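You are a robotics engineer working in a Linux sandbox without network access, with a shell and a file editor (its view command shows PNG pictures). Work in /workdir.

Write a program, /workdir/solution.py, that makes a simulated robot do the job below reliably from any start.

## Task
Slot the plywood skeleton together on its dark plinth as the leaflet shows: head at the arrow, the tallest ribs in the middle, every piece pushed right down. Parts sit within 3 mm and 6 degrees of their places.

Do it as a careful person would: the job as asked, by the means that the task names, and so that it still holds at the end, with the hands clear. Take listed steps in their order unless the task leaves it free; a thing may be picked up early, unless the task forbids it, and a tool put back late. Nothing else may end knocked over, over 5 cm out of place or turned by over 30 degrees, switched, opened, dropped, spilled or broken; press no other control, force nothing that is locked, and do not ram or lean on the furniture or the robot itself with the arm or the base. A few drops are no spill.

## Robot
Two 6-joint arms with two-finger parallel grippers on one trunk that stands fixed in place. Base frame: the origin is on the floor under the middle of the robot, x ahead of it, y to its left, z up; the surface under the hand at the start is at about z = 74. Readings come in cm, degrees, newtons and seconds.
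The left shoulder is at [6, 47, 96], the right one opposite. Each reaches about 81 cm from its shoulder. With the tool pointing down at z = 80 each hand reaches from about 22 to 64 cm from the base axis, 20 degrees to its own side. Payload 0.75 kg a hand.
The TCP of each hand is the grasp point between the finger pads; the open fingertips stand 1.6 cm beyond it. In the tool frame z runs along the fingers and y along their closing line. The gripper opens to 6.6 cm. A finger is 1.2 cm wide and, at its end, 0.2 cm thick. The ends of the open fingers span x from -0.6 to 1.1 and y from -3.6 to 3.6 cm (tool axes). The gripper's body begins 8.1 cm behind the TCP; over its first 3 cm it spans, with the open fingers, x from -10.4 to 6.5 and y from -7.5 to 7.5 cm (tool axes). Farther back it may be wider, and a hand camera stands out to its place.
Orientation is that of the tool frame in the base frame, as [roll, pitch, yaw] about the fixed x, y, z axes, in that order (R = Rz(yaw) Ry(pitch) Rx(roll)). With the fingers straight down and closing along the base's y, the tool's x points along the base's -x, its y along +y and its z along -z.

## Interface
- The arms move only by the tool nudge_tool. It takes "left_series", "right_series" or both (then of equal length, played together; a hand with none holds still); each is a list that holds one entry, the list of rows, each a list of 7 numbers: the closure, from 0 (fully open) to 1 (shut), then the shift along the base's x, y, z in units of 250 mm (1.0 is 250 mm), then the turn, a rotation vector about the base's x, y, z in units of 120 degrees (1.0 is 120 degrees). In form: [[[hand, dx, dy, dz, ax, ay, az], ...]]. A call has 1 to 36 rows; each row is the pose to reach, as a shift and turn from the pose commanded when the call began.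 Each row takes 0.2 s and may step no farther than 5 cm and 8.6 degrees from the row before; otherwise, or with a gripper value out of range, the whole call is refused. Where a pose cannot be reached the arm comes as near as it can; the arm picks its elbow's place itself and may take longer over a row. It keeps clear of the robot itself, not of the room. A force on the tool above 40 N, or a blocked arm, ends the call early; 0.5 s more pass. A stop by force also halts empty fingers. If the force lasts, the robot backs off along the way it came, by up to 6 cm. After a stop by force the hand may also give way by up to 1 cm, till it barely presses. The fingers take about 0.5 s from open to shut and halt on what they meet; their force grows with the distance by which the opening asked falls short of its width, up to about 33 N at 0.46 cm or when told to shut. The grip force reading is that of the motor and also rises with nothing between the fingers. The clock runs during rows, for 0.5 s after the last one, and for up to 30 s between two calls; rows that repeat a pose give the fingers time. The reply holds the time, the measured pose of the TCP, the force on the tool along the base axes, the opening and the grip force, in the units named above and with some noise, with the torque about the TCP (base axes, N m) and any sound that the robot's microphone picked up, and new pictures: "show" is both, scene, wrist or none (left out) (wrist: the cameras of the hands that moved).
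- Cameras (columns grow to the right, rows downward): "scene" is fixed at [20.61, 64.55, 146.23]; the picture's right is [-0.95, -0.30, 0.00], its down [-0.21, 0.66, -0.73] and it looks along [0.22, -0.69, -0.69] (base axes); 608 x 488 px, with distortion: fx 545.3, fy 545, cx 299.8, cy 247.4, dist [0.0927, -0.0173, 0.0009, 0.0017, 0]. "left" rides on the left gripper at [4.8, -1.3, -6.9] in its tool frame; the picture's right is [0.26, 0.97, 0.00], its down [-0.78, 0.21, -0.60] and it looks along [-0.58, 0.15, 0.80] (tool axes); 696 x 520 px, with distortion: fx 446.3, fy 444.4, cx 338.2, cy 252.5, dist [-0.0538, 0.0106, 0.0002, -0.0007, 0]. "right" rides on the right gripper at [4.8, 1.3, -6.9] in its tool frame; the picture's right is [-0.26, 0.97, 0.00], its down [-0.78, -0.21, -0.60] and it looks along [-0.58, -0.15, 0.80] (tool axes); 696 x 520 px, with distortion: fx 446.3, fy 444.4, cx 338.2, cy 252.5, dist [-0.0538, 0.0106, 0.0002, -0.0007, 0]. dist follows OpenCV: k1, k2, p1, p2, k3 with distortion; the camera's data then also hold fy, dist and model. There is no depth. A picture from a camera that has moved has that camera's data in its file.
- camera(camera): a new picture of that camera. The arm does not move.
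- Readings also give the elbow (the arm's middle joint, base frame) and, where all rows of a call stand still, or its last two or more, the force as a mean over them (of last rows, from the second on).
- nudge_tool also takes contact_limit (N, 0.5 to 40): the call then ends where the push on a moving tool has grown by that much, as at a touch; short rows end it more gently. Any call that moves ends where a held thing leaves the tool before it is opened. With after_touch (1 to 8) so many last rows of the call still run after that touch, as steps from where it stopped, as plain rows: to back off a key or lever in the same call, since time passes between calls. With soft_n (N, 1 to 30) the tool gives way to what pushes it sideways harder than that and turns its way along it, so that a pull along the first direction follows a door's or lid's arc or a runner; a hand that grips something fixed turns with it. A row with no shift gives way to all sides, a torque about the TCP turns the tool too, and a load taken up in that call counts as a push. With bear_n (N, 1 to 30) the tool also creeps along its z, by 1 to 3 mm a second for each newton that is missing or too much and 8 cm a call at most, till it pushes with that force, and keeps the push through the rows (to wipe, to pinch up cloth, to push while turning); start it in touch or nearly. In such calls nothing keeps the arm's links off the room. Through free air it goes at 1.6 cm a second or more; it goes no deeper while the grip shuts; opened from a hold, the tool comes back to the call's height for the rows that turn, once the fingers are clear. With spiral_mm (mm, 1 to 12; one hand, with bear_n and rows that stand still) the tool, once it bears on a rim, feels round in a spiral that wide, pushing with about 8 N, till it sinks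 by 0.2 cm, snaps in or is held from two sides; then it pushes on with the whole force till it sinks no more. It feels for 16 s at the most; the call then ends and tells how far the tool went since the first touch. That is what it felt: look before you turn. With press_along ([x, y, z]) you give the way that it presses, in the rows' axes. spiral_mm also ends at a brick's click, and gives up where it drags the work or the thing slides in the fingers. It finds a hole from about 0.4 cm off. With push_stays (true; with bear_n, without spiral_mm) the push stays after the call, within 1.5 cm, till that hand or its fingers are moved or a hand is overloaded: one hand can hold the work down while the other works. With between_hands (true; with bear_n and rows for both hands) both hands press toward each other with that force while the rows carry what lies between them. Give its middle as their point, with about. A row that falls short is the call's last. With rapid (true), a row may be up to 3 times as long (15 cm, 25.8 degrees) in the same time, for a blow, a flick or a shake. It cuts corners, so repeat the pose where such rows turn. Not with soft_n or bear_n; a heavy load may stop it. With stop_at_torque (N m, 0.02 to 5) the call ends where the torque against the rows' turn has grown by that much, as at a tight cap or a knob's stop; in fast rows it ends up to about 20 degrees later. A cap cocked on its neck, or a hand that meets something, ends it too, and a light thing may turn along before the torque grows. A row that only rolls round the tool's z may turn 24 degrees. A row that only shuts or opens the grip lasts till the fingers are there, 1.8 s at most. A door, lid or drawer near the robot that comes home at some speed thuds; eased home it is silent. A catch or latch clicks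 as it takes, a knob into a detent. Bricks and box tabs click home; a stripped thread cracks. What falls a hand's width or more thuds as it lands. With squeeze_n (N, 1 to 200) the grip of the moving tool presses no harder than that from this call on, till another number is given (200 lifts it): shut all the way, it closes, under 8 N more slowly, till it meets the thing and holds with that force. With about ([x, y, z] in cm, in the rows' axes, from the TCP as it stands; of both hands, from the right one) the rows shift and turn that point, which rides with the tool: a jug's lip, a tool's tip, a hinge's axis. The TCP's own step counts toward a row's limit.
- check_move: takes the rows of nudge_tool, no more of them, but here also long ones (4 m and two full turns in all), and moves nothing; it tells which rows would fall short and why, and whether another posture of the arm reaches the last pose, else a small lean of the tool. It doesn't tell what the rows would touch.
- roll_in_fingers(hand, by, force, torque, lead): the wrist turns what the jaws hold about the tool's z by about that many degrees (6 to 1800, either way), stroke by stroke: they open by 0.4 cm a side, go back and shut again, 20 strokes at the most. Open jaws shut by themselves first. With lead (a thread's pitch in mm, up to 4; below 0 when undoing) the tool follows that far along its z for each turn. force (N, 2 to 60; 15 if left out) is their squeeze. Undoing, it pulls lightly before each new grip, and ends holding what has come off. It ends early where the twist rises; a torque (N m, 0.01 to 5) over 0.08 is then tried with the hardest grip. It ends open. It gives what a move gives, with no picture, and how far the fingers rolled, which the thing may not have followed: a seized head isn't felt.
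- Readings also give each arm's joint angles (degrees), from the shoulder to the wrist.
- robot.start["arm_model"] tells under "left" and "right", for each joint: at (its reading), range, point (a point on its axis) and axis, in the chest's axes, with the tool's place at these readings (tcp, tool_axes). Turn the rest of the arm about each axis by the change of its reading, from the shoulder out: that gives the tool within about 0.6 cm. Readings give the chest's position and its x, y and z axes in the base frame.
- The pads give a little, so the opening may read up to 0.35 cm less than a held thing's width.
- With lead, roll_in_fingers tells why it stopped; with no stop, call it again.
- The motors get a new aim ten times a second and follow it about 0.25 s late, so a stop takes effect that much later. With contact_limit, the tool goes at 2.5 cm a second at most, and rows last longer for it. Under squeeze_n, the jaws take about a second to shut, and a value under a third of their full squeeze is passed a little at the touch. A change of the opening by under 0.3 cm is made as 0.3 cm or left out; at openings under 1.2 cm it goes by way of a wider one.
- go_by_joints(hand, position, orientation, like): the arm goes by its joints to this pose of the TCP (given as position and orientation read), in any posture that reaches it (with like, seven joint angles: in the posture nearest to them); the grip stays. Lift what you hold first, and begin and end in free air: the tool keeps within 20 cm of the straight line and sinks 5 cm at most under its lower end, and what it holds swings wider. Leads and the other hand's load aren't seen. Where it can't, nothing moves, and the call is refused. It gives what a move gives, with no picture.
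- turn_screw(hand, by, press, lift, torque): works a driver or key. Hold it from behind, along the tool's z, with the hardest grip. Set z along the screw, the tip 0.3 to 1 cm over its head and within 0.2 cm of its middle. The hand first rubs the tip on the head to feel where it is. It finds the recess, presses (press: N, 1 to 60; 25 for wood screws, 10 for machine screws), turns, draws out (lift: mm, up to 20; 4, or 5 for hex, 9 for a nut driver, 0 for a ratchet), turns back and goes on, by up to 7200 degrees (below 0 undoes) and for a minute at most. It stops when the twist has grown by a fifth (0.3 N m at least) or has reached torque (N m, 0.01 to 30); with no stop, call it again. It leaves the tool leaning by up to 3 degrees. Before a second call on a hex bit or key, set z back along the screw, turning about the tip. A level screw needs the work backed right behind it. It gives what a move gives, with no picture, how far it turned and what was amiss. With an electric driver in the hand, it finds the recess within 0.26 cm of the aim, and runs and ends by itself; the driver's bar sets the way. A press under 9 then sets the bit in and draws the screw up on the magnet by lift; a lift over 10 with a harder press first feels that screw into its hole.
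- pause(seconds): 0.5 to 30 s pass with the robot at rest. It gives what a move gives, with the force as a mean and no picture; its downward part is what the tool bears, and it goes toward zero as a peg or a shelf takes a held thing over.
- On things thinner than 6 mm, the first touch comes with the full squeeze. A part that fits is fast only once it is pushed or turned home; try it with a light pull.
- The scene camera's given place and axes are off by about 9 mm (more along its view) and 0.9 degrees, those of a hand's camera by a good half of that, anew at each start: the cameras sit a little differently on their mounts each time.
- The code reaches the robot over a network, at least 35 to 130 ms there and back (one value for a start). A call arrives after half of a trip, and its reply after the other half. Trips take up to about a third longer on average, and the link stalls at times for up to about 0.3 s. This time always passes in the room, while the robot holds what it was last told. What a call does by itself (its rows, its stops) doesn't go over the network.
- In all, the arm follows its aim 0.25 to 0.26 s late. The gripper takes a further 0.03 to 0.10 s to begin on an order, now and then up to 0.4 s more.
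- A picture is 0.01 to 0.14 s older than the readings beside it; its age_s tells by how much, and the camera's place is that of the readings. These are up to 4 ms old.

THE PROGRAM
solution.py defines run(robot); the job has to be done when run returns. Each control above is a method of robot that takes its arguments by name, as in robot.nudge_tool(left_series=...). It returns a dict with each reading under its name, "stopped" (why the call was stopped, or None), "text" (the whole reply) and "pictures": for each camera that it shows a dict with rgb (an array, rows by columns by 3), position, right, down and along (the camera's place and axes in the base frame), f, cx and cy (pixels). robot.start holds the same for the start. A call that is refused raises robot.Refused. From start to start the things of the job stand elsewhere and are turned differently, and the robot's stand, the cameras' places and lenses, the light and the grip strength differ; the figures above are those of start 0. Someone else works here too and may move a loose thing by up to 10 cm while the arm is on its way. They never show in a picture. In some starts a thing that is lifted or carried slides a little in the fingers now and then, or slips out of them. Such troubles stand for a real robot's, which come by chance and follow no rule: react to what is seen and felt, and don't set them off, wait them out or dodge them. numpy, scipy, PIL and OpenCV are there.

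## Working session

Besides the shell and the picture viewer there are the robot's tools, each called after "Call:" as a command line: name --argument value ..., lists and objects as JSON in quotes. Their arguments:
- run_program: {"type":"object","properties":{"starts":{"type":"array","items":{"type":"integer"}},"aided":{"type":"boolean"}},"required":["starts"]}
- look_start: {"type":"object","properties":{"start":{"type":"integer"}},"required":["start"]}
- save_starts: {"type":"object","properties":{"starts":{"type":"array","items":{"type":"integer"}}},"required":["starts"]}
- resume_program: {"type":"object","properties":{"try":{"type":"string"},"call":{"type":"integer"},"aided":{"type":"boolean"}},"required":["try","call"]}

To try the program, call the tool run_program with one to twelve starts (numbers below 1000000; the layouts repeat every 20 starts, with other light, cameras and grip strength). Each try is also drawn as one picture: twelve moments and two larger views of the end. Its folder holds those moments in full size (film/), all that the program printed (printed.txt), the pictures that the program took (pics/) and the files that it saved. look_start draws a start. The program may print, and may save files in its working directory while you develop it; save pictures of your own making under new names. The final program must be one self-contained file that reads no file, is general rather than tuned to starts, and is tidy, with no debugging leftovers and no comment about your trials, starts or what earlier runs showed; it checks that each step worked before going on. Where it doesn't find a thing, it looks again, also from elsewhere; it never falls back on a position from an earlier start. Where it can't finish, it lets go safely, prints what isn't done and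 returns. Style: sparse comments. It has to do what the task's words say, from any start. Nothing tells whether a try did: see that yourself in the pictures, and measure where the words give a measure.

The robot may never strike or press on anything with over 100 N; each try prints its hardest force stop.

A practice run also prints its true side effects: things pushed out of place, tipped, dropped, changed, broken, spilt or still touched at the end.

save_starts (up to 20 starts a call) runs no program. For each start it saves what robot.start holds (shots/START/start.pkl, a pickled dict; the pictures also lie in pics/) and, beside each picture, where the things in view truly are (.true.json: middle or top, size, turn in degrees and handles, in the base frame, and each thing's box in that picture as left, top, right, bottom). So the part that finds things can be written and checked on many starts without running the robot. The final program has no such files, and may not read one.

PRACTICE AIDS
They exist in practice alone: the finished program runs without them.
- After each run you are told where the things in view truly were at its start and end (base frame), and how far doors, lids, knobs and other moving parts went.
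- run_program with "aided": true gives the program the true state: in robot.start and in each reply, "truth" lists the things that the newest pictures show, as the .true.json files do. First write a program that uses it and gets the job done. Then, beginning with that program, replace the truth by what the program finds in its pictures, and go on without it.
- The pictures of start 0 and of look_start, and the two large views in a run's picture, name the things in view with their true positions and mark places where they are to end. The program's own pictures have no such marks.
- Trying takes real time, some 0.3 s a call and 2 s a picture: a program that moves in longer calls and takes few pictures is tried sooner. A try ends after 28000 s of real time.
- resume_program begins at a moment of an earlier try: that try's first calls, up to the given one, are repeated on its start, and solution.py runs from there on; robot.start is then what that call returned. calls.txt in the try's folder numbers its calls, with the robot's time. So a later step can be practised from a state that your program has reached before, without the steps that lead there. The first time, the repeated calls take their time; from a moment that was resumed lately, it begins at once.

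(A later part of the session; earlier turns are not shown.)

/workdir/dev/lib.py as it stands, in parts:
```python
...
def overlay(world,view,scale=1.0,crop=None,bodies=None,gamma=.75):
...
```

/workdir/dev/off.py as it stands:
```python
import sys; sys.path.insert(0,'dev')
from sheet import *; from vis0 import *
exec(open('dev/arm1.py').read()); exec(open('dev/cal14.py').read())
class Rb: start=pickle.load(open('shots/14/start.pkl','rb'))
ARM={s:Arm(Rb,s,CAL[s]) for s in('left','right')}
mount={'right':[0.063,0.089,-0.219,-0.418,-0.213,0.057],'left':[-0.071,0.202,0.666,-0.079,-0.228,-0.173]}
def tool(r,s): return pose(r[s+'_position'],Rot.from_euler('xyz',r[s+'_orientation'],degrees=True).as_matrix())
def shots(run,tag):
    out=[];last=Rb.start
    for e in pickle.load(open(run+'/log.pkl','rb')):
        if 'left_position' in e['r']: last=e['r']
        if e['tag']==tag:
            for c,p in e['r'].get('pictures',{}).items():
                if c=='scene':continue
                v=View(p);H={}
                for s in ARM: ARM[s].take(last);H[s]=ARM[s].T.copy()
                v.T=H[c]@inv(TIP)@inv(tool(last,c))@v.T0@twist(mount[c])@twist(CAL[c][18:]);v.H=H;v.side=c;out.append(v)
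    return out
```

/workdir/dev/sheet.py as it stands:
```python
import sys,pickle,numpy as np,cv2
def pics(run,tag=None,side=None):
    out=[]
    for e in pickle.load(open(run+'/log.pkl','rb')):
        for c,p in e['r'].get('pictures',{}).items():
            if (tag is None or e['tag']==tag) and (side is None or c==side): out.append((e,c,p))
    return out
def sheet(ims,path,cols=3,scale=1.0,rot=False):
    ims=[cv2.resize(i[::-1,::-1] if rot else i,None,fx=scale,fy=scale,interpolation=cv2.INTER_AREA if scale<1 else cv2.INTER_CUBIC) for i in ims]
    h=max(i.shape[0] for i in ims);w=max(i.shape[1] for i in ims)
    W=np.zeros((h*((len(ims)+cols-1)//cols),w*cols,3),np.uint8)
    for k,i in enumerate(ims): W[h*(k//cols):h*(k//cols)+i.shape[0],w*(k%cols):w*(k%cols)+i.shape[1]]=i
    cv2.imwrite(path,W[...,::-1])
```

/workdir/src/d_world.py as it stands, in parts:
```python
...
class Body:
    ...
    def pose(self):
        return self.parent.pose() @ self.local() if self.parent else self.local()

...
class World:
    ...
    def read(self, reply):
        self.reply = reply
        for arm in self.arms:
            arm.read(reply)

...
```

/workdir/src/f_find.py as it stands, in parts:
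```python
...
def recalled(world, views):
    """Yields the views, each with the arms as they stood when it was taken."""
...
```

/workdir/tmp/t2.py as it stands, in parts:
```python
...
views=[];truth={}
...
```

```bash
cd /workdir && cat src/e_arm.py src/f_find.py
```

```text
# ---------------------------------------------------------------- arms

JOINTS = [0, 1, 3, 4, 5, 6]
TIPS = shift(0.39, 0, 1.52)
DOWN = turn(y=180)
OPEN = 6.6
WANDER = np.array([0.07, 0.07, 0.07, 0.17, 0.17, 0.17])


class Arm:
    """Poses are those of the hand's frame (between the fingertips), as the filter believes them."""

    def __init__(self, world, side):
        self.world, self.side, self.sign = world, side, 1 if side == 'left' else -1
        start = world.robot.start
        model, chest = start['arm_model'][side], np.array(start['chest position'])
        self.zero, self.range = np.array(model['at'])[JOINTS], np.array(model['range'])[JOINTS]
        self.pivots, axes = np.array(model['point'])[JOINTS] + chest, np.array(model['axis'])[JOINTS]
        self.axes = axes / norm(axes, axis=1)[:, None]
        self.tool = pose(model['tcp'] + chest, Rotation.from_matrix(np.transpose(model['tool_axes'])).as_matrix())
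        self.errors = world.allot(np.array([2, 2, 2, 2, 2, 2, 0, 1, 1.5, 1.5, 1.5, 0.0]))
        self.wander = world.allot(WANDER)
        self.q, self.opening = self.zero, OPEN
        self.read(start)
        self.aim = self.q + self.friction(self.q)[0]
        self.forget_lag()
        picture = start['pictures'][side]
        given = pose(picture['position'], np.c_[picture['right'], picture['down'], picture['along']])
        mount = inv(self.reading @ TIPS) @ given
        mount = pose((4.4, -1.26 * self.sign, -8.435), Rotation.from_matrix(mount[:3, :3]).as_matrix())
        self.camera = Body(world, 'camera').attach(self, mount, (0.4, 0.4, 0.65, 0.4, 0.4, 0.4))
        self.fingers, self.palm = [finger(1), finger(-1)], palm(self.sign)

    def chain(self, q):
        """The tool's pose, and each joint's axis and a point on it."""
        R, t, axes, pivots = np.eye(3), np.zeros(3), [], []
        for axis, pivot, angle in zip(self.axes, self.pivots, q - self.zero):
            axes.append(R @ axis)
            pivots.append(R @ pivot + t)
            step = rot(axis * angle)
            t, R = t + R @ (pivot - step @ pivot), R @ step
        return pose(t, R) @ self.tool, np.array(axes), np.array(pivots)

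    @staticmethod
    def levers(axes, pivots, point):
        return (axes[:, 0] * (point[1] - pivots[:, 1]) - axes[:, 1] * (point[0] - pivots[:, 0])) / 40

    def hand(self, q):
        T, axes, pivots = self.chain(q)
        errors, levers = self.world.x[self.errors], self.levers(axes, pivots, T[:3, 3])
        T, axes, pivots = self.chain(q + errors[:6] - errors[6:] * levers)
        return T @ TIPS @ twist(self.world.x[self.wander]), axes, pivots, levers

    def pose(self):
        key = self.q.tobytes() + self.world.x[self.errors.start:self.wander.stop].tobytes()
        if key != getattr(self, 'key', None):
            self.key, self.posed = key, self.hand(self.q)
        return self.posed[0].copy()

    def jacobian(self):
        J = np.zeros((6, len(self.world.x)))
        J[:, self.wander] = adjoint(self.pose())
        _, axes, pivots, levers = self.posed
        screws = np.c_[np.cross(pivots, axes) * RAD, axes].T
        J[:, self.errors] = np.c_[screws, -screws * levers]
        return J

    def pieces(self):
        T = self.pose()
        return [(self.palm, T)] + [(shape, T @ shift(y=side * self.gap / 2)) for side, shape in zip((1, -1), self.fingers)]

    def solve(self, goal, q, model=None):
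        """Joint angles for the pose, starting from q, and by how much they miss it."""
        weights = np.array([1, 1, 1, 0.35, 0.35, 0.35])
        for _ in range(40):
            T, axes, pivots = (model or self.hand)(q)[:3]
            miss = offset(T, goal) * weights
            J = np.c_[np.cross(axes, T[:3, 3] - pivots) * RAD, axes].T * weights[:, None]
            step = np.linalg.solve(J.T @ J + 2e-4 * np.eye(6), J.T @ miss)
            q, before = np.clip(q + step / max(1, abs(step).max() / 20), *self.range.T), q
            if abs(q - before).max() < 0.01:
                break
        return q, norm(miss)

    def read(self, reply):
        turned = Rotation.from_euler('xyz', reply[self.side + '_orientation'], degrees=True)
        self.reading = pose(reply[self.side + '_position'], turned.as_matrix())
        self.gap = reply[self.side + '_finger_gap']
        self.force = np.array(reply[self.side + '_contact_force'])
        q = self.solve(self.reading, np.array(reply[self.side + '_joint angles'])[JOINTS], self.chain)[0]
        world, kept = self.world, np.exp(-(norm(q - self.q) + 0.2) / 40)
        world.x[self.wander] *= kept
        world.P[self.wander] *= kept
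        world.P[:, self.wander] *= kept
        world.P[self.wander, self.wander] += np.diag((1 - kept ** 2) * WANDER ** 2)
        self.q = q

    def friction(self, q):
        """The aim that holds each joint against its weight, and the further aim that sets it moving."""
        _, axes, pivots = self.chain(q)
        lever = self.levers(axes, pivots, pivots[4])
        return lever * (0, 1.2, 0.4, 0, 0, 0), np.array([0.14, 0.55 + 0.52 * abs(lever[1]), 0.5, 0.18, 0.22, 0.18])

    def forget_lag(self):
        self.lag, self.lag_doubt = np.zeros((6, 2)), np.tile(np.diag([0.4, 0.12]) ** 2, (6, 1, 1))

    def aim_for(self, q, ways):
        weight, slack = self.friction(q)
        return q + weight + self.lag[:, 0] + ways * np.maximum(slack + self.lag[:, 1], 0)

    def learn_lag(self, ways, travel):
        for j, error in enumerate(self.aim - self.aim_for(self.q, ways)):
            h, C = np.array([1, ways[j]]), self.lag_doubt[j]
            C += np.diag([(0.04 + 0.008 * travel) ** 2, (0.002 * travel) ** 2])
            if ways[j] and abs(error) < 3:
                gain = C @ h / (h @ C @ h + 0.16 ** 2)
                self.lag[j] += gain * error
                C -= np.outer(gain, h @ C)

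    def play(self, aims, **options):
        """Sends joint aims as rows. Gives the reason if the call was stopped."""
        poses, before = [], self.chain(self.aim)[0]
        for aim in aims:
            T = self.chain(aim)[0]
            d = offset(before, T)
            count = int(max(norm(d[:3]) / 4.8, norm(d[3:]) / 8.3)) + 1
            poses += [moved(before, d * (i + 1) / count) for i in range(count)]
            before = T
        before = self.chain(self.aim)[0]
        for part in np.array_split(poses, (len(poses) + 35) // 36):
            rows = [[1 - self.opening / OPEN, *(offset(before, T) / np.repeat((25, 120), 3)).tolist()] for T in part]
            reply = self.world.robot.nudge_tool(**{self.side + '_series': [rows]}, **options)
            self.world.read(reply)
            before = part[-1]
            if reply['stopped']:
                self.aim = self.q.copy()
                self.forget_lag()
                return reply['stopped']
        self.aim = aims[-1]

    def follow(self, poses, free=True, **options):
        """Moves through close poses, taking up each joint's slack where it turns round."""
        start, ways, aims = self.q, np.zeros(6), []
        q = mark = start
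        for T in poses:
            before, q = q, self.solve(T, q)[0]
            going = abs(q - mark) > 0.045
            turned = going & (np.sign(q - mark) != ways)
            ways, mark = np.where(going, np.sign(q - mark), ways), np.where(going, q, mark)
            if not aims and len(poses) > 1 and turned[1:3].any():
                aims.append(self.aim_for(before, 0.8 * ways))
            aims.append(self.aim_for(q, ways))
        stopped = self.play(aims + aims[-1:] * int(norm(q - start) > 4), **options)
        if free and not stopped:
            self.learn_lag(ways, norm(q - start))
        return stopped

    def move(self, goal, step=2.6, free=True, **options):
        here = self.pose()
        d = offset(here, goal)
        count = int(max(norm(d[:3]), norm(d[3:]) / 2.2) / step + 0.99)
        t = np.arange(1, count + 2) / (count + 1) if count > 2 else np.arange(1, max(count, 1) + 1) / max(count, 1)
        t = t - 0.1 * np.sin(2 * np.pi * t) * (count > 2)
        return self.follow([moved(here, d * k) for k in t], free, **options)

    def settle(self, goal, within, tries=5):
        """Moves until the hand is within the distance of the goal."""
        for _ in range(tries):
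            miss = offset(self.pose(), goal)
            if norm(miss * (1, 1, 0.5, 0.08, 0.08, 0.08)) < within:
                return None
            stopped = self.move(goal)
            if stopped:
                return stopped

    def jaws(self, opening):
        self.opening = float(np.clip(opening, 0, OPEN))
        return self.play([self.aim_for(self.q, np.zeros(6))] * 2)


def hand_at(p, yaw, tilt):
    """Fingers down, then tilted to point toward the heading `yaw`; the camera trails on the near side."""
    return pose(p) @ turn(z=yaw) @ turn(y=-tilt) @ DOWN


# ---------------------------------------------------------------- finding things

CELL = 0.4
GRID_X, GRID_Y = np.arange(14, 76, CELL), np.arange(-60, 60, CELL)
ON_TABLE = np.array([1, 1, 0.01, 0.03, 0.03, 3.0])
IN_GROOVE = np.array([0.35, 0.04, 0.01, 1.2, 0.2, 0.6])
KIT = [name for name in SHAPES if name != 'backbone' for _ in range(1 if name == 'neck crosspiece' else 2)]


def recalled(world, views):
    """Yields the views, each with the arms as they stood when it was taken."""
    now = world.reply
    try:
        for view in views:
            world.read(view.reply)
            yield view
    finally:
        world.read(now)


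def mosaic(world, views, colours, height):
    """How much each spot at that height above the table shows one of the colours."""
    total, count = 0.4 * 0.05, 0.05
    for view in recalled(world, views):
        shade = np.max([view.colours[colour] for colour in colours], 0)
        value, seen = view.plan(shade, inv(world.table.pose()) @ view.arm.camera.pose(), GRID_X[:, None], GRID_Y, height)
        total, count = total + value * seen, count + seen
    return (total / count).astype(np.float32)


def best_places(layers, count, yaws):
    """Matches layers of (map, [(polygon, weight)]) at all places; gives scores with poses on the table."""
    reach = int(max(norm(polygon, axis=1).max() for _, areas in layers for polygon, _ in areas) / CELL) + 1
    scores = []
    for yaw in yaws:
        score = 0
        for shade, areas in layers:
            kernel = np.zeros((2 * reach + 1,) * 2, np.float32)
            for polygon, weight in areas:
                mask = np.zeros(kernel.shape, np.uint8)
                corners = (np.array(polygon) @ rot((0, 0, yaw))[:2, :2].T / CELL + reach)[:, ::-1]
                cv2.fillPoly(mask, [np.round(corners * 16).astype(np.int32)], 1, shift=4)
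                kernel += mask * np.float32(weight / mask.sum())
            score = score + cv2.filter2D(shade, -1, kernel, borderType=cv2.BORDER_CONSTANT)
        scores.append(score)
    scores, places = np.array(scores), []
    for _ in range(count):
        k, i, j = np.unravel_index(scores.argmax(), scores.shape)
        places.append((scores[k, i, j], shift(GRID_X[i], GRID_Y[j]) @ turn(z=yaws[k])))
        scores[abs((yaws - yaws[k] + 180) % 360 - 180) < 25, max(i - 6, 0):i + 7, max(j - 6, 0):j + 7] = -9
    return places


def framed(width, depth, rim=1.0):
    """A filled rectangle that counts for a match, in a frame that counts against it."""
    sides = [(rectangle(k * (width + rim + 0.4) / 2, 0, rim, depth), -0.2) for k in (1, -1)]
    sides += [(rectangle(0, k * (depth + rim + 0.4) / 2, width, rim), -0.2) for k in (1, -1)]
    return [(rectangle(0, 0, width - 0.4, depth - 0.4), 1)] + sides


def plinth_places(world, views):
    yaws = np.arange(0, 360, 4)
    layers = [(mosaic(world, views, ['brown'], 1.4), framed(22.4, 10.8)),
              (mosaic(world, views, ['white'], 1.4), [(rectangle(-4.2, -4, 6.4, 1.6), 0.5)])]
    return best_places(layers, 2, yaws)


def rack_places(world, views, body):
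    shade = mosaic(world, views, ['grey', 'wood'], RACK_TOP)
    return best_places([(shade, framed(9.4, len(body.shape.grooves) * PITCH))], 3, np.arange(-90, 90, 3))


def holder_places(world, views):
    def stripe(x0, x1, weight):
        return [(rectangle((x0 + x1) / 2, y, x1 - x0, 0.5), weight * w) for y, w in ((0, 1), (2.5, -0.25), (-2.5, -0.25))]

    upper = stripe(-15, 10, 1) + stripe(13, 18, -0.2) + stripe(-20, -16.5, -0.2)
    lower = stripe(8, 16, 0.4) + stripe(-18, -13, -0.2)
    layers = [(mosaic(world, views, ['wood'], HOLDER_FLOOR + z), areas) for z, areas in ((2.6, upper), (0.3, lower))]
    return best_places(layers, 4, np.arange(0, 360, 3))


def confirm(world, views, body, places, fitted, sigma=1.0):
    """Puts the body at that one of the places where its edges fit best."""
    def fit(place):
        body.attach(world.table, place, ON_TABLE * (sigma, sigma, 1, 1, 1, sigma))
        return sum(share or 0 for view in recalled(world, views) for share in world.observe(view, fitted).values())

    def shown(view):
        u = view.pixels(apply(inv(view.arm.camera.pose()) @ world.table.pose() @ place @ fitted[0].offset(body),
                              fitted[0].shape.points))
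        return np.mean(view.inside(u) & view.at(view.free, u)) * np.ptp(u, axis=0).max() ** 0.3

    before, best, every = world.snapshot(), (0.55, None), views
    for _, place in places:
        if any(other.parent is world.table and other is not body and other.shape.colour != 'wood' and
               other.shape.distance(apply(inv(other.local()) @ place, [(0, 0, 1)]), 2) < 2 for other in world.bodies):
            continue
        ranks = [shown(view) for view in recalled(world, every)]
        views = [every[i] for i in np.argsort(ranks)[::-1][:3]]
        score = fit(place) / len(views)
        if score > best[0]:
            best = score, world.snapshot()
        world.restore(before)
    if best[1]:
        world.restore(best[1])
    return bool(best[1])


def name_parts(world, views, racks):
    """Matches the kit's pieces to the outlines that stand in the racks' grooves."""
    x, z = np.meshgrid(np.arange(-5, 5, 0.2), np.arange(1.3, 13, 0.2))
    grooves = [(rack, shift(0, y, RACK_FLOOR)) for rack in racks for y in rack.shape.grooves]
    wood = [[] for _ in grooves]
    for view in recalled(world, views):
        for found, (rack, local) in zip(wood, grooves):
            value, seen = view.plan(view.colours['wood'], inv(rack.pose() @ local) @ view.arm.camera.pose(), x, 0, z)
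            found.append(np.where(seen, value, 0.8))
    wood = [np.sort(found, 0)[:2].mean(0) - 0.5 for found in wood]

    def mask(name, way, along):
        corners = (SHAPES[name].outline * (way, 1) + (along + 5, -1.3)) / 0.2
        return cv2.fillPoly(np.zeros(x.shape, np.uint8), [np.round(corners * 16).astype(np.int32)], 1, shift=4)

    stands = [(way, along) for way in (1, -1) for along in np.arange(-2.4, 2.5, 0.2)]
    scores = {name: np.einsum('gij,sij->gs', wood, [mask(name, *stand) for stand in stands]) for name in set(KIT)}
    table = np.array([scores[name].max(1) for name in KIT])
    parts = []
    for k, g in zip(*linear_sum_assignment(-table)):
        name, (rack, local) = KIT[k], grooves[g]
        way, along = stands[scores[name][g].argmax()]
        flipped = 180 * (way < 0 and name == 'skull half')
        parts.append(world.add(name, SHAPES[name]).attach(rack, local @ shift(along) @ turn(z=flipped), IN_GROOVE))
    return parts
```

```bash
cd /workdir && cat dev/rec.py dev/lib.py dev/e6.py tmp/t2.py
```

```text
# ---- dev only
import pickle, time, os, traceback
np.set_printoptions(precision=2, suppress=True, linewidth=170)
def _pack(r):
    r = dict(r)
    r['pictures'] = {k: dict(p, rgb=cv2.imencode('.png', p['rgb'], [cv2.IMWRITE_PNG_COMPRESSION, 1])[1]) for k, p in r.get('pictures', {}).items()}
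    return r
def _unpack(r):
    r = dict(r)
    r['pictures'] = {k: dict(p, rgb=cv2.imdecode(p['rgb'], 1)) for k, p in r.get('pictures', {}).items()}
    return r
class Recorder:
    def __init__(s, robot, replay=None, upto=None):
        s.robot, s.log, s.old = robot, [], []
        s.Refused = getattr(robot, 'Refused', KeyError)
        if replay:
            s.old = pickle.load(open(replay, 'rb'))[:None if upto is None else upto + 1]
        s.start = _unpack(s.old[0][2]) if s.old else robot.start
        s.log.append(('start', {}, _pack(s.start)))
    def __getattr__(s, name):
        def call(**kw):
            n = len(s.log)
            if n < len(s.old):
                if s.old[n][0] != name or set(s.old[n][1]) != set(kw): raise SystemExit('replay differs at %d: %s %s' % (n, name, list(kw)))
                s.log.append(s.old[n]); return _unpack(s.old[n][2])
            if s.robot is None: raise SystemExit('replay ended')
            r = getattr(s.robot, name)(**kw); s.log.append((name, kw, _pack(r))); return r
        return call
    def save(s): pickle.dump(s.log, open('log.pkl', 'wb'))
import glob,pickle,sys,time
exec(''.join(open(f).read() for f in sorted(glob.glob('/workdir/src/[a-y]_*.py'))),globals())
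sys.path.insert(0,'/workdir/dev')
from sheet import sheet
np.set_printoptions(precision=2,suppress=True,linewidth=170)
def overlay(world,view,scale=1.0,crop=None,bodies=None,gamma=.75):
    scene=world.known();world.draw(view,scene);C=inv(view.arm.camera.pose())
    im=cv2.resize((255*(view.rgb/255.)**gamma).astype(np.uint8),None,fx=scale,fy=scale,interpolation=cv2.INTER_CUBIC if scale>1 else cv2.INTER_AREA);U=[]
    for i,b in enumerate(scene):
        M=C@b.pose();P=view.samples(b.shape,M,i,3/min(scale,1))[0];u=view.pixels(apply(M,P))
        for x,y in np.round((u+.5)*scale-.5).astype(int): im[y,x]=(0,255,255) if b.shape.colour=='wood' else (255,0,255)
        if crop is not None and b in crop:U.append(u*scale)
    if U and len(np.vstack(U)):
        U=np.vstack(U);a=np.maximum(U.min(0)-30,0).astype(int);b=(U.max(0)+30).astype(int);im=im[a[1]:b[1],a[0]:b[0]]
    return np.ascontiguousarray(im[::-1,::-1])
exec(open('/workdir/dev/rec.py').read(),globals())
def load(run): return [(n,k,_unpack(r)) for n,k,r in pickle.load(open(f'/workdir/runs/{run}/log.pkl','rb'))]
SURVEY = [((36, 12, 101), -30, -5), ((19, 12, 102), -15, 8), ((19, 32, 102), -15, 8), ((33, 44, 102), -100, 10), ((50, 26, 98), -100, 5)]
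def run(robot):
    t = time.time(); print(os.getcwd(), os.path.exists('/workdir/src/a_geo.py'), time.strftime('%X'))
    robot = Recorder(robot)
    try:
        w = World(robot)
        for a in w.arms:
            w.find_mount(w.look(a, robot.start['pictures'][a.side]))
        w.arms[1].move(hand_at((30, -36, 103), 20, 0))
        for a in w.arms:
            for (x, y, z), yaw, tilt in SURVEY:
                T = hand_at((x, y * a.sign, z), yaw * a.sign, tilt); s = a.move(T); print(s, offset(a.pose(), T)); w.look(a)
            a.move(hand_at((30, 36 * a.sign, 103), -20 * a.sign, 0))
    finally:
        robot.save(); print(time.time() - t, time.process_time())
exec(open('/workdir/dev/lib.py').read())
run=sys.argv[1];L=load(run)
class Rb: start=L[0][2]
w=World(Rb);t0=time.time()
for a in w.arms: w.find_mount(w.look(a,Rb.start['pictures'][a.side]))
views=[];truth={}
for n,k,r in L[1:]:
    if n=='camera':
        views.append(w.look(w.arms[k['camera']=='right'],r['pictures'][k['camera']]))
    else: w.read(r)
    for t in r.get('truth',[]): truth[(t['name'],tuple(t['centre']))]=t
pl=w.add('plinth',plinth());racks=[w.add('rack',rack(8)),w.add('rack',rack(7))];ho=w.add('holder',holder());bb=w.add('backbone',SHAPES['backbone']).attach(ho,shift(z=HOLDER_FLOOR),IN_GROOVE)
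cnt=[v.colours['brown'][v.free].sum() for v in views]
c=[(plinth_places(w,[views[i]]),i) for i in np.argsort(cnt)[::-1][:4]];print([(round(p[0][0],2),i) for p,i in c])
places,i=max(c,key=lambda p:p[0][0][0])
print(confirm(w,[views[i]],pl,places,[pl],3),time.time()-t0)
for v in recalled(w,views): print(w.observe(v,[pl])[pl],np.array(w.last),end=' ')
print();print(pl.pose()[:3,3],heading(pl.pose()),time.time()-t0)
for r in racks:
    P=rack_places(w,views,r);print([(round(s,2),T[:2,3],heading(T).round()) for s,T in P]);print(confirm(w,views,r,P,[r]),r.pose()[:3,3],heading(r.pose()),time.time()-t0)
P=holder_places(w,views);print([(round(s,2),T[:2,3],heading(T).round()) for s,T in P]);print(confirm(w,views,ho,P,[bb]),apply(bb.pose(),(1.2,0,1.85)),heading(bb.pose()),time.time()-t0)
for v in recalled(w,views): print([s and round(s,2) for s in w.observe(v,[pl,*racks,bb]).values()],end='')
parts=name_parts(w,views,racks);print()
for v in recalled(w,views): print([s and int(s*100) for s in w.observe(v,parts).values()])
for p in parts:
    c=apply(p.pose(),np.r_[(p.shape.outline[:,0].max()+p.shape.outline[:,0].min())/2,0,p.shape.height/2]);m=[k for k in truth if k[0]==p.name]
    if m: print(p.name,min((c-k[1] for k in m),key=norm),end='; ')
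print();print([(k,t['yaw']) for k,t in truth.items() if k[0] in('dark plinth','backbone') or 'rack' in k[0] or 'holder' in k[0]],time.time()-t0)
for a in w.arms:print(w.x[a.errors])
sheet([overlay(w,v,.75) for v in recalled(w,[views[i] for i in(0,1,4,5,6,9)])],'tmp/a.png',3)
pickle.dump((w.x,w.P),open('tmp/state.pkl','wb'))
```

View /workdir/tmp/a.png

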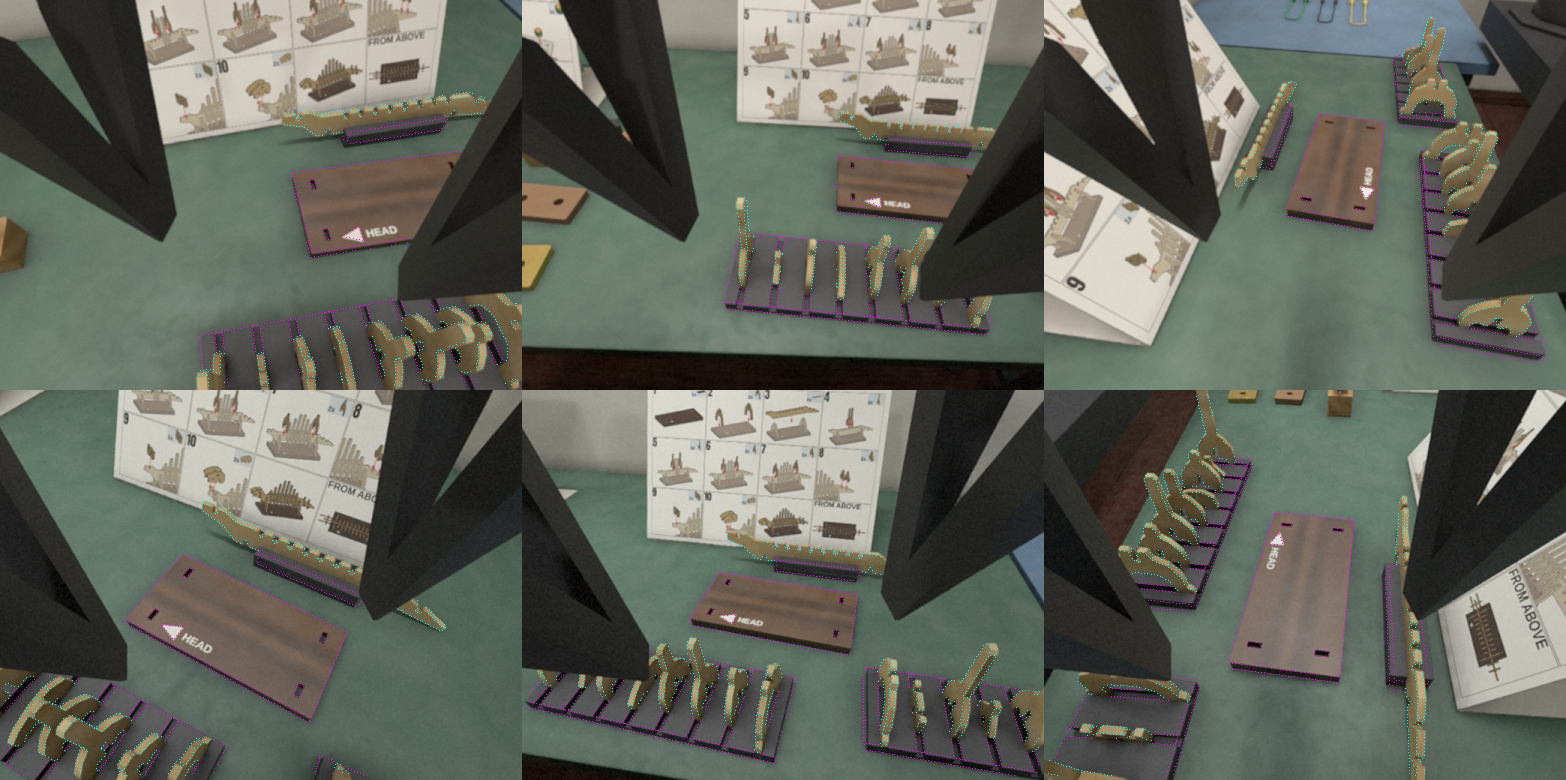

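View /workdir/start0/pics/000_scene.png

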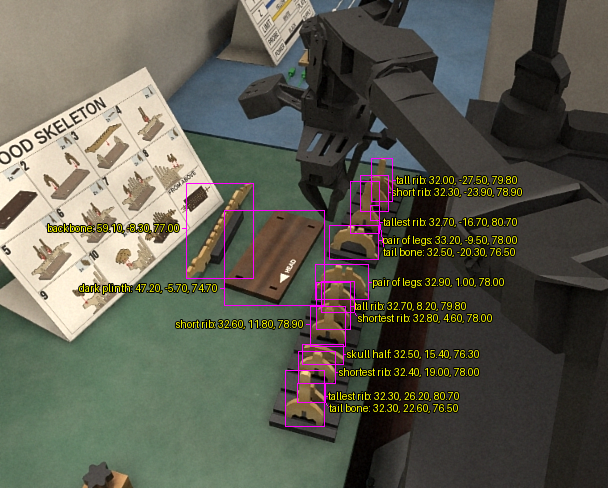

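```bash
cd /workdir && for s in 2 5 9; do echo == $s; python tmp/t2.py 008_start$s; cp tmp/a.png tmp/a$s.png; done 2>&1 | cut -c1-900
```

```text
== 2
[(np.float32(0.9), np.int64(8)), (np.float32(0.99), np.int64(9)), (np.float32(1.03), np.int64(5)), (np.float32(0.77), np.int64(3))]
True 2.6482796669006348
0.9743589743589743 [156.     0.97   2.08] 0.9591836734693877 [98.    0.96  6.71] None [98.    0.96  6.71] 0.9807692307692307 [52.    0.98  3.1 ] 0.9701492537313433 [134.     0.97   2.09] 0.9435897435897436 [195.     0.94  33.25] 0.9850746268656716 [134.     0.99   5.1 ] 0.9361702127659575 [47.    0.94  3.64] 1.0 [80.    1.    3.88] 0.9259259259259259 [216.     0.93   0.66] 
[52.47 -4.14 73.9 ] 91.51316987687198 3.3438398838043213
[(np.float32(0.68), array([ 18.4, -46. ]), np.float64(0.0)), (np.float32(0.62), array([37.2,  6. ]), np.float64(0.0)), (np.float32(0.59), array([ 39.2, -24.4]), np.float64(3.0))]
True [37.16  6.18 73.87] -0.03807413366139545 4.074764251708984
[(np.float32(0.66), array([ 18.4, -47.6]), np.float64(0.0)), (np.float32(0.61), array([ 38.8, -23.2]), np.float64(6.0)), (np.float32(0.58), array([37.2,  8.4]), np.float64(0.0))]
True [ 38.9  -22.76  73.76] 4.294015591075325 4.6365132331848145
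[(np.float32(1.23), array([63.6, -7.6]), np.float64(-81.0)), (np.float32(1.1), array([ 63.6, -10.4]), np.float64(-81.0)), (np.float32(1.08), array([63.6, -4.8]), np.float64(-81.0)), (np.float32(0.86), array([63.6, -9.6]), np.float64(87.0))]
True [63.5  -8.28 76.88] -82.7334751414588 6.1196558475494385
[np.float64(0.97), np.float64(0.64), np.float64(0.54), np.float64(0.88)][np.float64(0.96), np.float64(0.68), np.float64(0.69), np.float64(0.81)][np.float64(0.89), np.float64(0.7), None, np.float64(0.79)][np.float64(0.98), np.float64(0.69), np.float64(0.62), None][np.float64(0.96), 0.0, np.float64(0.79), np.float64(0.75)][np.float64(0.95), np.float64(0.56), np.float64(0.6), np.float64(0.9)][np.float64(0.98), np.float64(0.79), np.float64(0.72), np.float64(0.96)][np.float64(0.56), np.float64(0.55), 0.0, np.float64(0.58)][np.float64(1.0), np.float64(0.69), np.float64(0.6), np.float64(0.9)][np.float64(0.93), np.float64(0.6), np.float64(0.71), np.float64(0.87)]
[None, 97, 87, None, 93, None, 87, 84, 90, 87, None, 93, None, 91, None]
[None, 88, 95, None, 91, None, 80, 95, None, None, None, 100, None, 88, None]
[None, 93, 73, None, None, None, None, None, None, None, None, None, None, 76, None]
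[88, 78, 69, None, 96, None, None, 73, 89, 66, None, None, None, None, None]
[75, 91, 79, 80, 83, 100, 95, None, 85, 90, None, 100, None, 89, None]
[96, None, 96, 97, 88, 98, 94, 78, 98, 95, 96, None, 83, 95, None]
[97, 88, 95, 91, None, 91, 95, None, 89, 95, 91, None, 96, None, 86]
[96, None, None, 98, None, 88, 85, None, 88, 96, 76, None, None, None, 86]
[79, 100, 62, 94, None, 94, None, None, 92, 84, 92, None, 86, None, 100]
[94, 81, 85, None, 90, None, 86, 64, 90, 100, 97, None, 87, None, None]
tallest rib [ 0.49  0.09 -0.12]; tallest rib [ 0.38  0.08 -0.13]; tall rib [ 0.42  0.13 -0.12]; tall rib [ 0.58  0.1  -0.13]; short rib [ 0.42  0.12 -0.12]; short rib [ 0.51  0.1  -0.13]; shortest rib [ 0.44  0.13 -0.12]; shortest rib [ 0.39  0.08 -0.12]; pair of legs [ 0.46  0.07 -0.07]; pair of legs [ 0.44  0.13 -0.07]; tail bone [ 0.44  0.09 -0.07]; tail bone [ 0.38  0.1  -0.07]; neck crosspiece [ 0.43  0.07 -0.12]; skull half [ 0.35  0.1  -0.11]; skull half [  2.77 -41.61  -0.13]; 
[(('dark plinth', (51.9, -4.1, 74.7)), -89.0), (('backbone', (63.2, -8.5, 77.0)), -83.0)] 8.640714406967163
[ 0.04  0.38  0.77 -0.35 -1.22 -2.18  0.   -0.18 -0.97 -2.03 -0.44  0.  ]
[ 0.63  0.84 -0.69 -1.51 -1.08  3.11  0.   -0.23  0.05 -1.77  0.49  0.  ]
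== 5
[(np.float32(0.83), np.int64(5)), (np.float32(0.82), np.int64(9)), (np.float32(0.98), np.int64(6)), (np.float32(0.66), np.int64(0))]
True 2.539358615875244
1.0 [148.     1.     1.94] 1.0 [110.     1.     2.05] None [110.     1.     2.05] 0.8461538461538461 [78.    0.85  1.88] 1.0 [150.     1.     3.03] 1.0 [219.    1.   16.4] 0.9425287356321839 [174.     0.94   8.49] 1.0 [48.    1.    0.57] 0.9586776859504132 [121.     0.96   5.66] 0.9909502262443439 [221.     0.99   0.77] 
[44.13 -4.61 73.94] -87.75885979569888 3.280508041381836
[(np.float32(0.68), array([ 28. , -16.4]), np.float64(-6.0)), (np.float32(0.64), array([40.4, 23.6]), np.float64(21.0)), (np.float32(0.62), array([ 28. , -19.2]), np.float64(-3.0))]
True [40.36 23.64 73.89] 19.569456139895287 4.082824230194092
[(np.float32(0.67), array([ 28. , -17.2]), np.float64(-6.0)), (np.float32(0.57), array([ 27.6, -20. ]), np.float64(-6.0)), (np.float32(0.57), array([ 28. , -14.4]), np.float64(-6.0))]
True [ 27.98 -17.01  73.86] -5.394607860408404 4.809584617614746
[(np.float32(1.25), array([56. , -0.4]), np.float64(-87.0)), (np.float32(1.13), array([56. ,  2.4]), np.float64(-87.0)), (np.float32(1.03), array([56. , -3.2]), np.float64(-87.0)), (np.float32(0.91), array([56. ,  1.6]), np.float64(87.0))]
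True [56.05 -0.23 76.95] -87.73626911874132 6.241188287734985
[np.float64(1.0), np.float64(0.47), np.float64(0.61), np.float64(0.88)][np.float64(1.0), np.float64(0.63), np.float64(0.54), np.float64(0.89)][None, np.float64(0.7), None, np.float64(0.97)][np.float64(0.91), np.float64(0.69), np.float64(0.69), np.float64(0.88)][np.float64(1.0), np.float64(0.61), np.float64(0.86), np.float64(0.83)][np.float64(1.0), None, None, np.float64(0.84)][np.float64(0.97), None, np.float64(0.57), np.float64(0.9)][np.float64(0.51), None, 0.0, np.float64(0.63)][np.float64(0.97), np.float64(0.89), np.float64(0.56), np.float64(0.85)][np.float64(0.99), np.float64(0.77), np.float64(0.7), np.float64(0.83)]
[None, None, 92, None, 93, None, 95, None, 93, 89, None, None, None, 100, None]
[91, 94, 97, None, 96, None, 93, None, 94, 91, None, 96, 90, None, None]
[None, 87, 93, None, 96, None, 92, 95, 89, None, None, 90, None, 92, None]
[71, 96, 88, None, 96, None, 100, 98, 91, 95, None, 92, None, 97, None]
[84, None, 93, 72, 98, 83, 91, None, 92, 77, None, None, None, None, None]
[None, None, None, None, None, None, None, None, None, None, None, None, None, None, None]
[92, None, None, 93, None, 92, None, None, None, 93, 92, None, 85, None, 86]
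[86, None, None, 81, None, 90, None, None, None, 100, 97, None, 90, None, 86]
[76, 83, 80, 79, None, 84, None, None, 70, 82, None, None, None, None, 89]
[None, 81, 72, None, 58, 90, None, 0.0, 83, None, 100, None, None, None, None]
tallest rib [ 0.39 -0.06 -0.12]; tallest rib [ 0.57 -0.18 -0.13]; tall rib [ 0.52 -0.17 -0.14]; tall rib [ 0.36  0.   -0.11]; short rib [ 0.51 -0.19 -0.14]; short rib [ 0.4  -0.02 -0.11]; shortest rib [ 0.53 -0.15 -0.14]; shortest rib [ 0.59 -0.14 -0.14]; pair of legs [ 0.44 -0.13 -0.09]; pair of legs [ 0.49 -0.1  -0.08]; tail bone [ 0.45 -0.05 -0.06]; tail bone [ 0.58 -0.16 -0.08]; neck crosspiece [ 0.44 -0.08 -0.12]; skull half [ 0.55 -0.13 -0.13]; skull half [-12.31 -53.39  -0.11]; 
[(('dark plinth', (43.5, -4.3, 74.7)), -87.0), (('backbone', (55.5, -0.1, 77.0)), -88.0)] 8.652817249298096
[ 0.24 -0.09  1.58  0.18 -3.01  0.58  0.   -0.05 -1.21 -0.95  1.07  0.  ]
[ 0.6   0.55 -0.82 -2.   -0.67 -0.44  0.   -0.07  0.5  -0.4   0.01  0.  ]
== 9
[(np.float32(0.77), np.int64(9)), (np.float32(1.09), np.int64(5)), (np.float32(0.87), np.int64(8)), (np.float32(0.99), np.int64(6))]
True 2.4415152072906494
1.0 [70.    1.    1.02] 0.9824561403508771 [57.    0.98  1.33] None [57.    0.98  1.33] 1.0 [75.   1.   2.7] 1.0 [118.     1.     0.91] 1.0 [311.     1.     0.05] 1.0 [145.     1.     3.26] 0.9923076923076923 [130.     0.99   1.31] 0.9078014184397163 [141.     0.91   0.98] 1.0 [214.     1.     3.88] 
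[ 47.78 -13.49  73.84] -99.00586674938648 3.183708906173706
[(np.float32(0.63), array([34. , 10.4]), np.float64(0.0)), (np.float32(0.62), array([ 32. , -21.2]), np.float64(0.0)), (np.float32(0.55), array([34. , 13.2]), np.float64(0.0))]
True [33.73 10.67 73.88] -1.0727635916361717 3.977374315261841
[(np.float32(0.63), array([ 32. , -20.4]), np.float64(0.0)), (np.float32(0.59), array([34. , 13.2]), np.float64(0.0)), (np.float32(0.56), array([54. , 47.2]), np.float64(0.0))]
True [ 31.71 -20.49  73.87] -1.1171955787014025 4.566927671432495
[(np.float32(1.24), array([ 58.8, -12. ]), np.float64(-90.0)), (np.float32(1.11), array([59.2, -9.2]), np.float64(-90.0)), (np.float32(1.04), array([ 58.8, -14.8]), np.float64(-87.0)), (np.float32(0.92), array([ 58.4, -16.4]), np.float64(81.0))]
True [ 58.91 -12.11  76.96] -89.87863275681177 6.036771297454834
[np.float64(0.52), np.float64(0.81), np.float64(0.53), 0.0][np.float64(0.98), 0.0, np.float64(0.68), np.float64(0.88)][None, np.float64(0.81), None, None][np.float64(1.0), np.float64(0.72), np.float64(0.84), np.float64(0.84)][np.float64(1.0), 0.0, np.float64(0.82), np.float64(0.85)][np.float64(1.0), 0.0, np.float64(0.6), np.float64(0.9)][np.float64(1.0), np.float64(0.56), np.float64(0.67), np.float64(0.9)][np.float64(1.0), np.float64(0.54), np.float64(0.66), np.float64(0.88)][np.float64(0.89), np.float64(0.52), np.float64(0.6), np.float64(0.76)][np.float64(1.0), np.float64(0.75), np.float64(0.64), np.float64(0.78)]
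[None, None, 94, None, 97, None, 98, 100, 94, 96, None, None, None, None, 100]
[None, 96, 93, None, 89, None, 93, 88, 85, 93, 89, None, 96, None, 96]
[None, 94, 85, None, 83, None, None, None, None, None, None, None, None, None, 90]
[93, 87, 80, None, 95, None, None, 88, 77, 88, None, None, None, None, None]
[90, 98, None, 75, None, 100, 91, None, 93, 88, 100, None, None, None, None]
[None, None, 90, None, 81, None, 92, None, 90, 96, None, None, None, None, 100]
[87, None, None, 92, None, 92, 95, None, 83, 90, None, 95, 91, 85, None]
[88, None, None, 87, None, 91, None, None, 87, 95, None, 100, None, 90, None]
[70, 90, 79, 81, None, 83, None, 57, 66, 81, None, None, None, 90, None]
[91, 75, 85, None, 88, None, 93, 76, 95, None, None, 95, None, None, None]
tallest rib [ 0.1   0.16 -0.08]; tallest rib [ 0.02  0.19 -0.09]; tall rib [ 0.03  0.2  -0.09]; tall rib [ 0.07  0.15 -0.08]; short rib [ 0.    0.2  -0.08]; short rib [ 0.04  0.16 -0.08]; shortest rib [ 0.05  0.21 -0.08]; shortest rib [-0.04  0.2  -0.1 ]; pair of legs [ 0.07  0.21 -0.03]; pair of legs [ 0.06  0.18 -0.04]; tail bone [-0.05  0.2  -0.04]; tail bone [ 0.12  0.15 -0.03]; neck crosspiece [ 0.1   0.14 -0.09]; skull half [ -2.18 -43.54  -0.08]; skull half [ 0.01  0.21 -0.08]; 
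[(('dark plinth', (47.5, -13.7, 74.7)), -99.0), (('backbone', (58.8, -12.2, 77.0)), -90.0)] 8.507671117782593
[ 0.15  0.08  0.37 -0.77 -0.12  0.36  0.    0.01 -0.18 -0.89 -0.19  0.  ]
[-0.78 -0.17 -0.29  2.55 -0.45 -1.48  0.    0.17  0.46 -0.48 -0.6   0.  ]
```

```bash
cd /workdir && cat > tmp/t3.py <<'E'
import io,contextlib
with contextlib.redirect_stdout(io.StringIO()): exec(open('tmp/t2.py').read())
ims=[]
for v,b in zip(recalled(w,[views[i] for i in(6,8,9,0)]),(racks[1],racks[1],ho,ho)):
    im=overlay(w,v,2.6,[b],gamma=.5);ims.append(im[-520:,:760])
sheet(ims,'tmp/a.png',2)
for v in views: v.pose=None
for v in recalled(w,views): v.pose=v.arm.camera.pose()
pickle.dump([(v.rgb,v.pose,v.focal,v.centre) for v in views],open('tmp/views.pkl','wb'))
E
python tmp/t3.py 008_start10; cat dev/sheet.py; sed -n 1,200p dev/shapefit.py | head -30 | cut -c1-220
```

```text
import sys,pickle,numpy as np,cv2
def pics(run,tag=None,side=None):
    out=[]
    for e in pickle.load(open(run+'/log.pkl','rb')):
        for c,p in e['r'].get('pictures',{}).items():
            if (tag is None or e['tag']==tag) and (side is None or c==side): out.append((e,c,p))
    return out
def sheet(ims,path,cols=3,scale=1.0,rot=False):
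    ims=[cv2.resize(i[::-1,::-1] if rot else i,None,fx=scale,fy=scale,interpolation=cv2.INTER_AREA if scale<1 else cv2.INTER_CUBIC) for i in ims]
    h=max(i.shape[0] for i in ims);w=max(i.shape[1] for i in ims)
    W=np.zeros((h*((len(ims)+cols-1)//cols),w*cols,3),np.uint8)
    for k,i in enumerate(ims): W[h*(k//cols):h*(k//cols)+i.shape[0],w*(k%cols):w*(k%cols)+i.shape[1]]=i
    cv2.imwrite(path,W[...,::-1])
import sys; sys.path.insert(0,'dev')
from off import *
def wood(c):
    r,g,b=c[...,0]+1,c[...,1]+1,c[...,2]+1
    return (r>35)&(g/r>.66)&(g/r<.9)&(b/r<.62)
def fit(name,half,sym,views,box,Rs=(8,6,4,3,2,2,2)):
    X=np.array(half,float);X0=X.copy();n=len(X)
    full=lambda X:np.r_[X,X[::-1]*[-1,1]] if sym else X
    D=np.zeros((len(views),6));sig=np.array([.4,.1,.4,.7,1.5,.7])
    for ii,R in enumerate(Rs):
        sol=Solid().prism(full(X),-.3,.3,(0,2,1),1);rows=[];rr=[];ww=[];m=len(full(X))
        for k,(v,T0) in enumerate(views):
            T=T0@twist(D[k]);v.render([(sol,T)]);P,u,N,e,t=v.samples(sol,T,2)
            if len(u)==0:continue
            off,w=v.edges(u,N,R);pr=v.profile(u+off[:,None]*N,N,2);w=w*(wood(pr[:,0])^wood(pr[:,-1])if ii<3 else wood(pr[:,0])|wood(pr[:,-1]))*(pr.max(2).min(1)>(28 if name!='x' else 0))
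            M=inv(v.T)@T;g=v.jac(app(M,P),N)@M[:3,:3];Jm=np.zeros((len(u),2*n+6*len(views)))
            Jm[:,2*n+6*k:2*n+6*k+6]=np.c_[g,np.cross(P,g)*np.pi/180]
            if ii>=2:
              for a in range(len(u)):
                _,i,j=sol.meta[e[a]]
                for idx,wt in((i,1-t[a]),(j,t[a])):
                    s=1
                    if idx>=n:idx=m-1-idx;s=-1
                    Jm[a,2*idx]+=wt*s*g[a,0];Jm[a,2*idx+1]+=wt*g[a,2]
            rows.append(Jm);rr.append(off);ww.append(w)
        Jm=np.vstack(rows);r=np.concatenate(rr);W=np.concatenate(ww);d=np.zeros(Jm.shape[1])
        L=np.r_[np.full(2*n,1/.06**2),np.tile(1/sig**2,len(views))]
        for i,a in box:L[2*i+a]=1e7
        for it in range(8):
            c=max(.5,R/(1+it));w=W/(1+((r-Jm@d)/c)**2)**2/c**2
```

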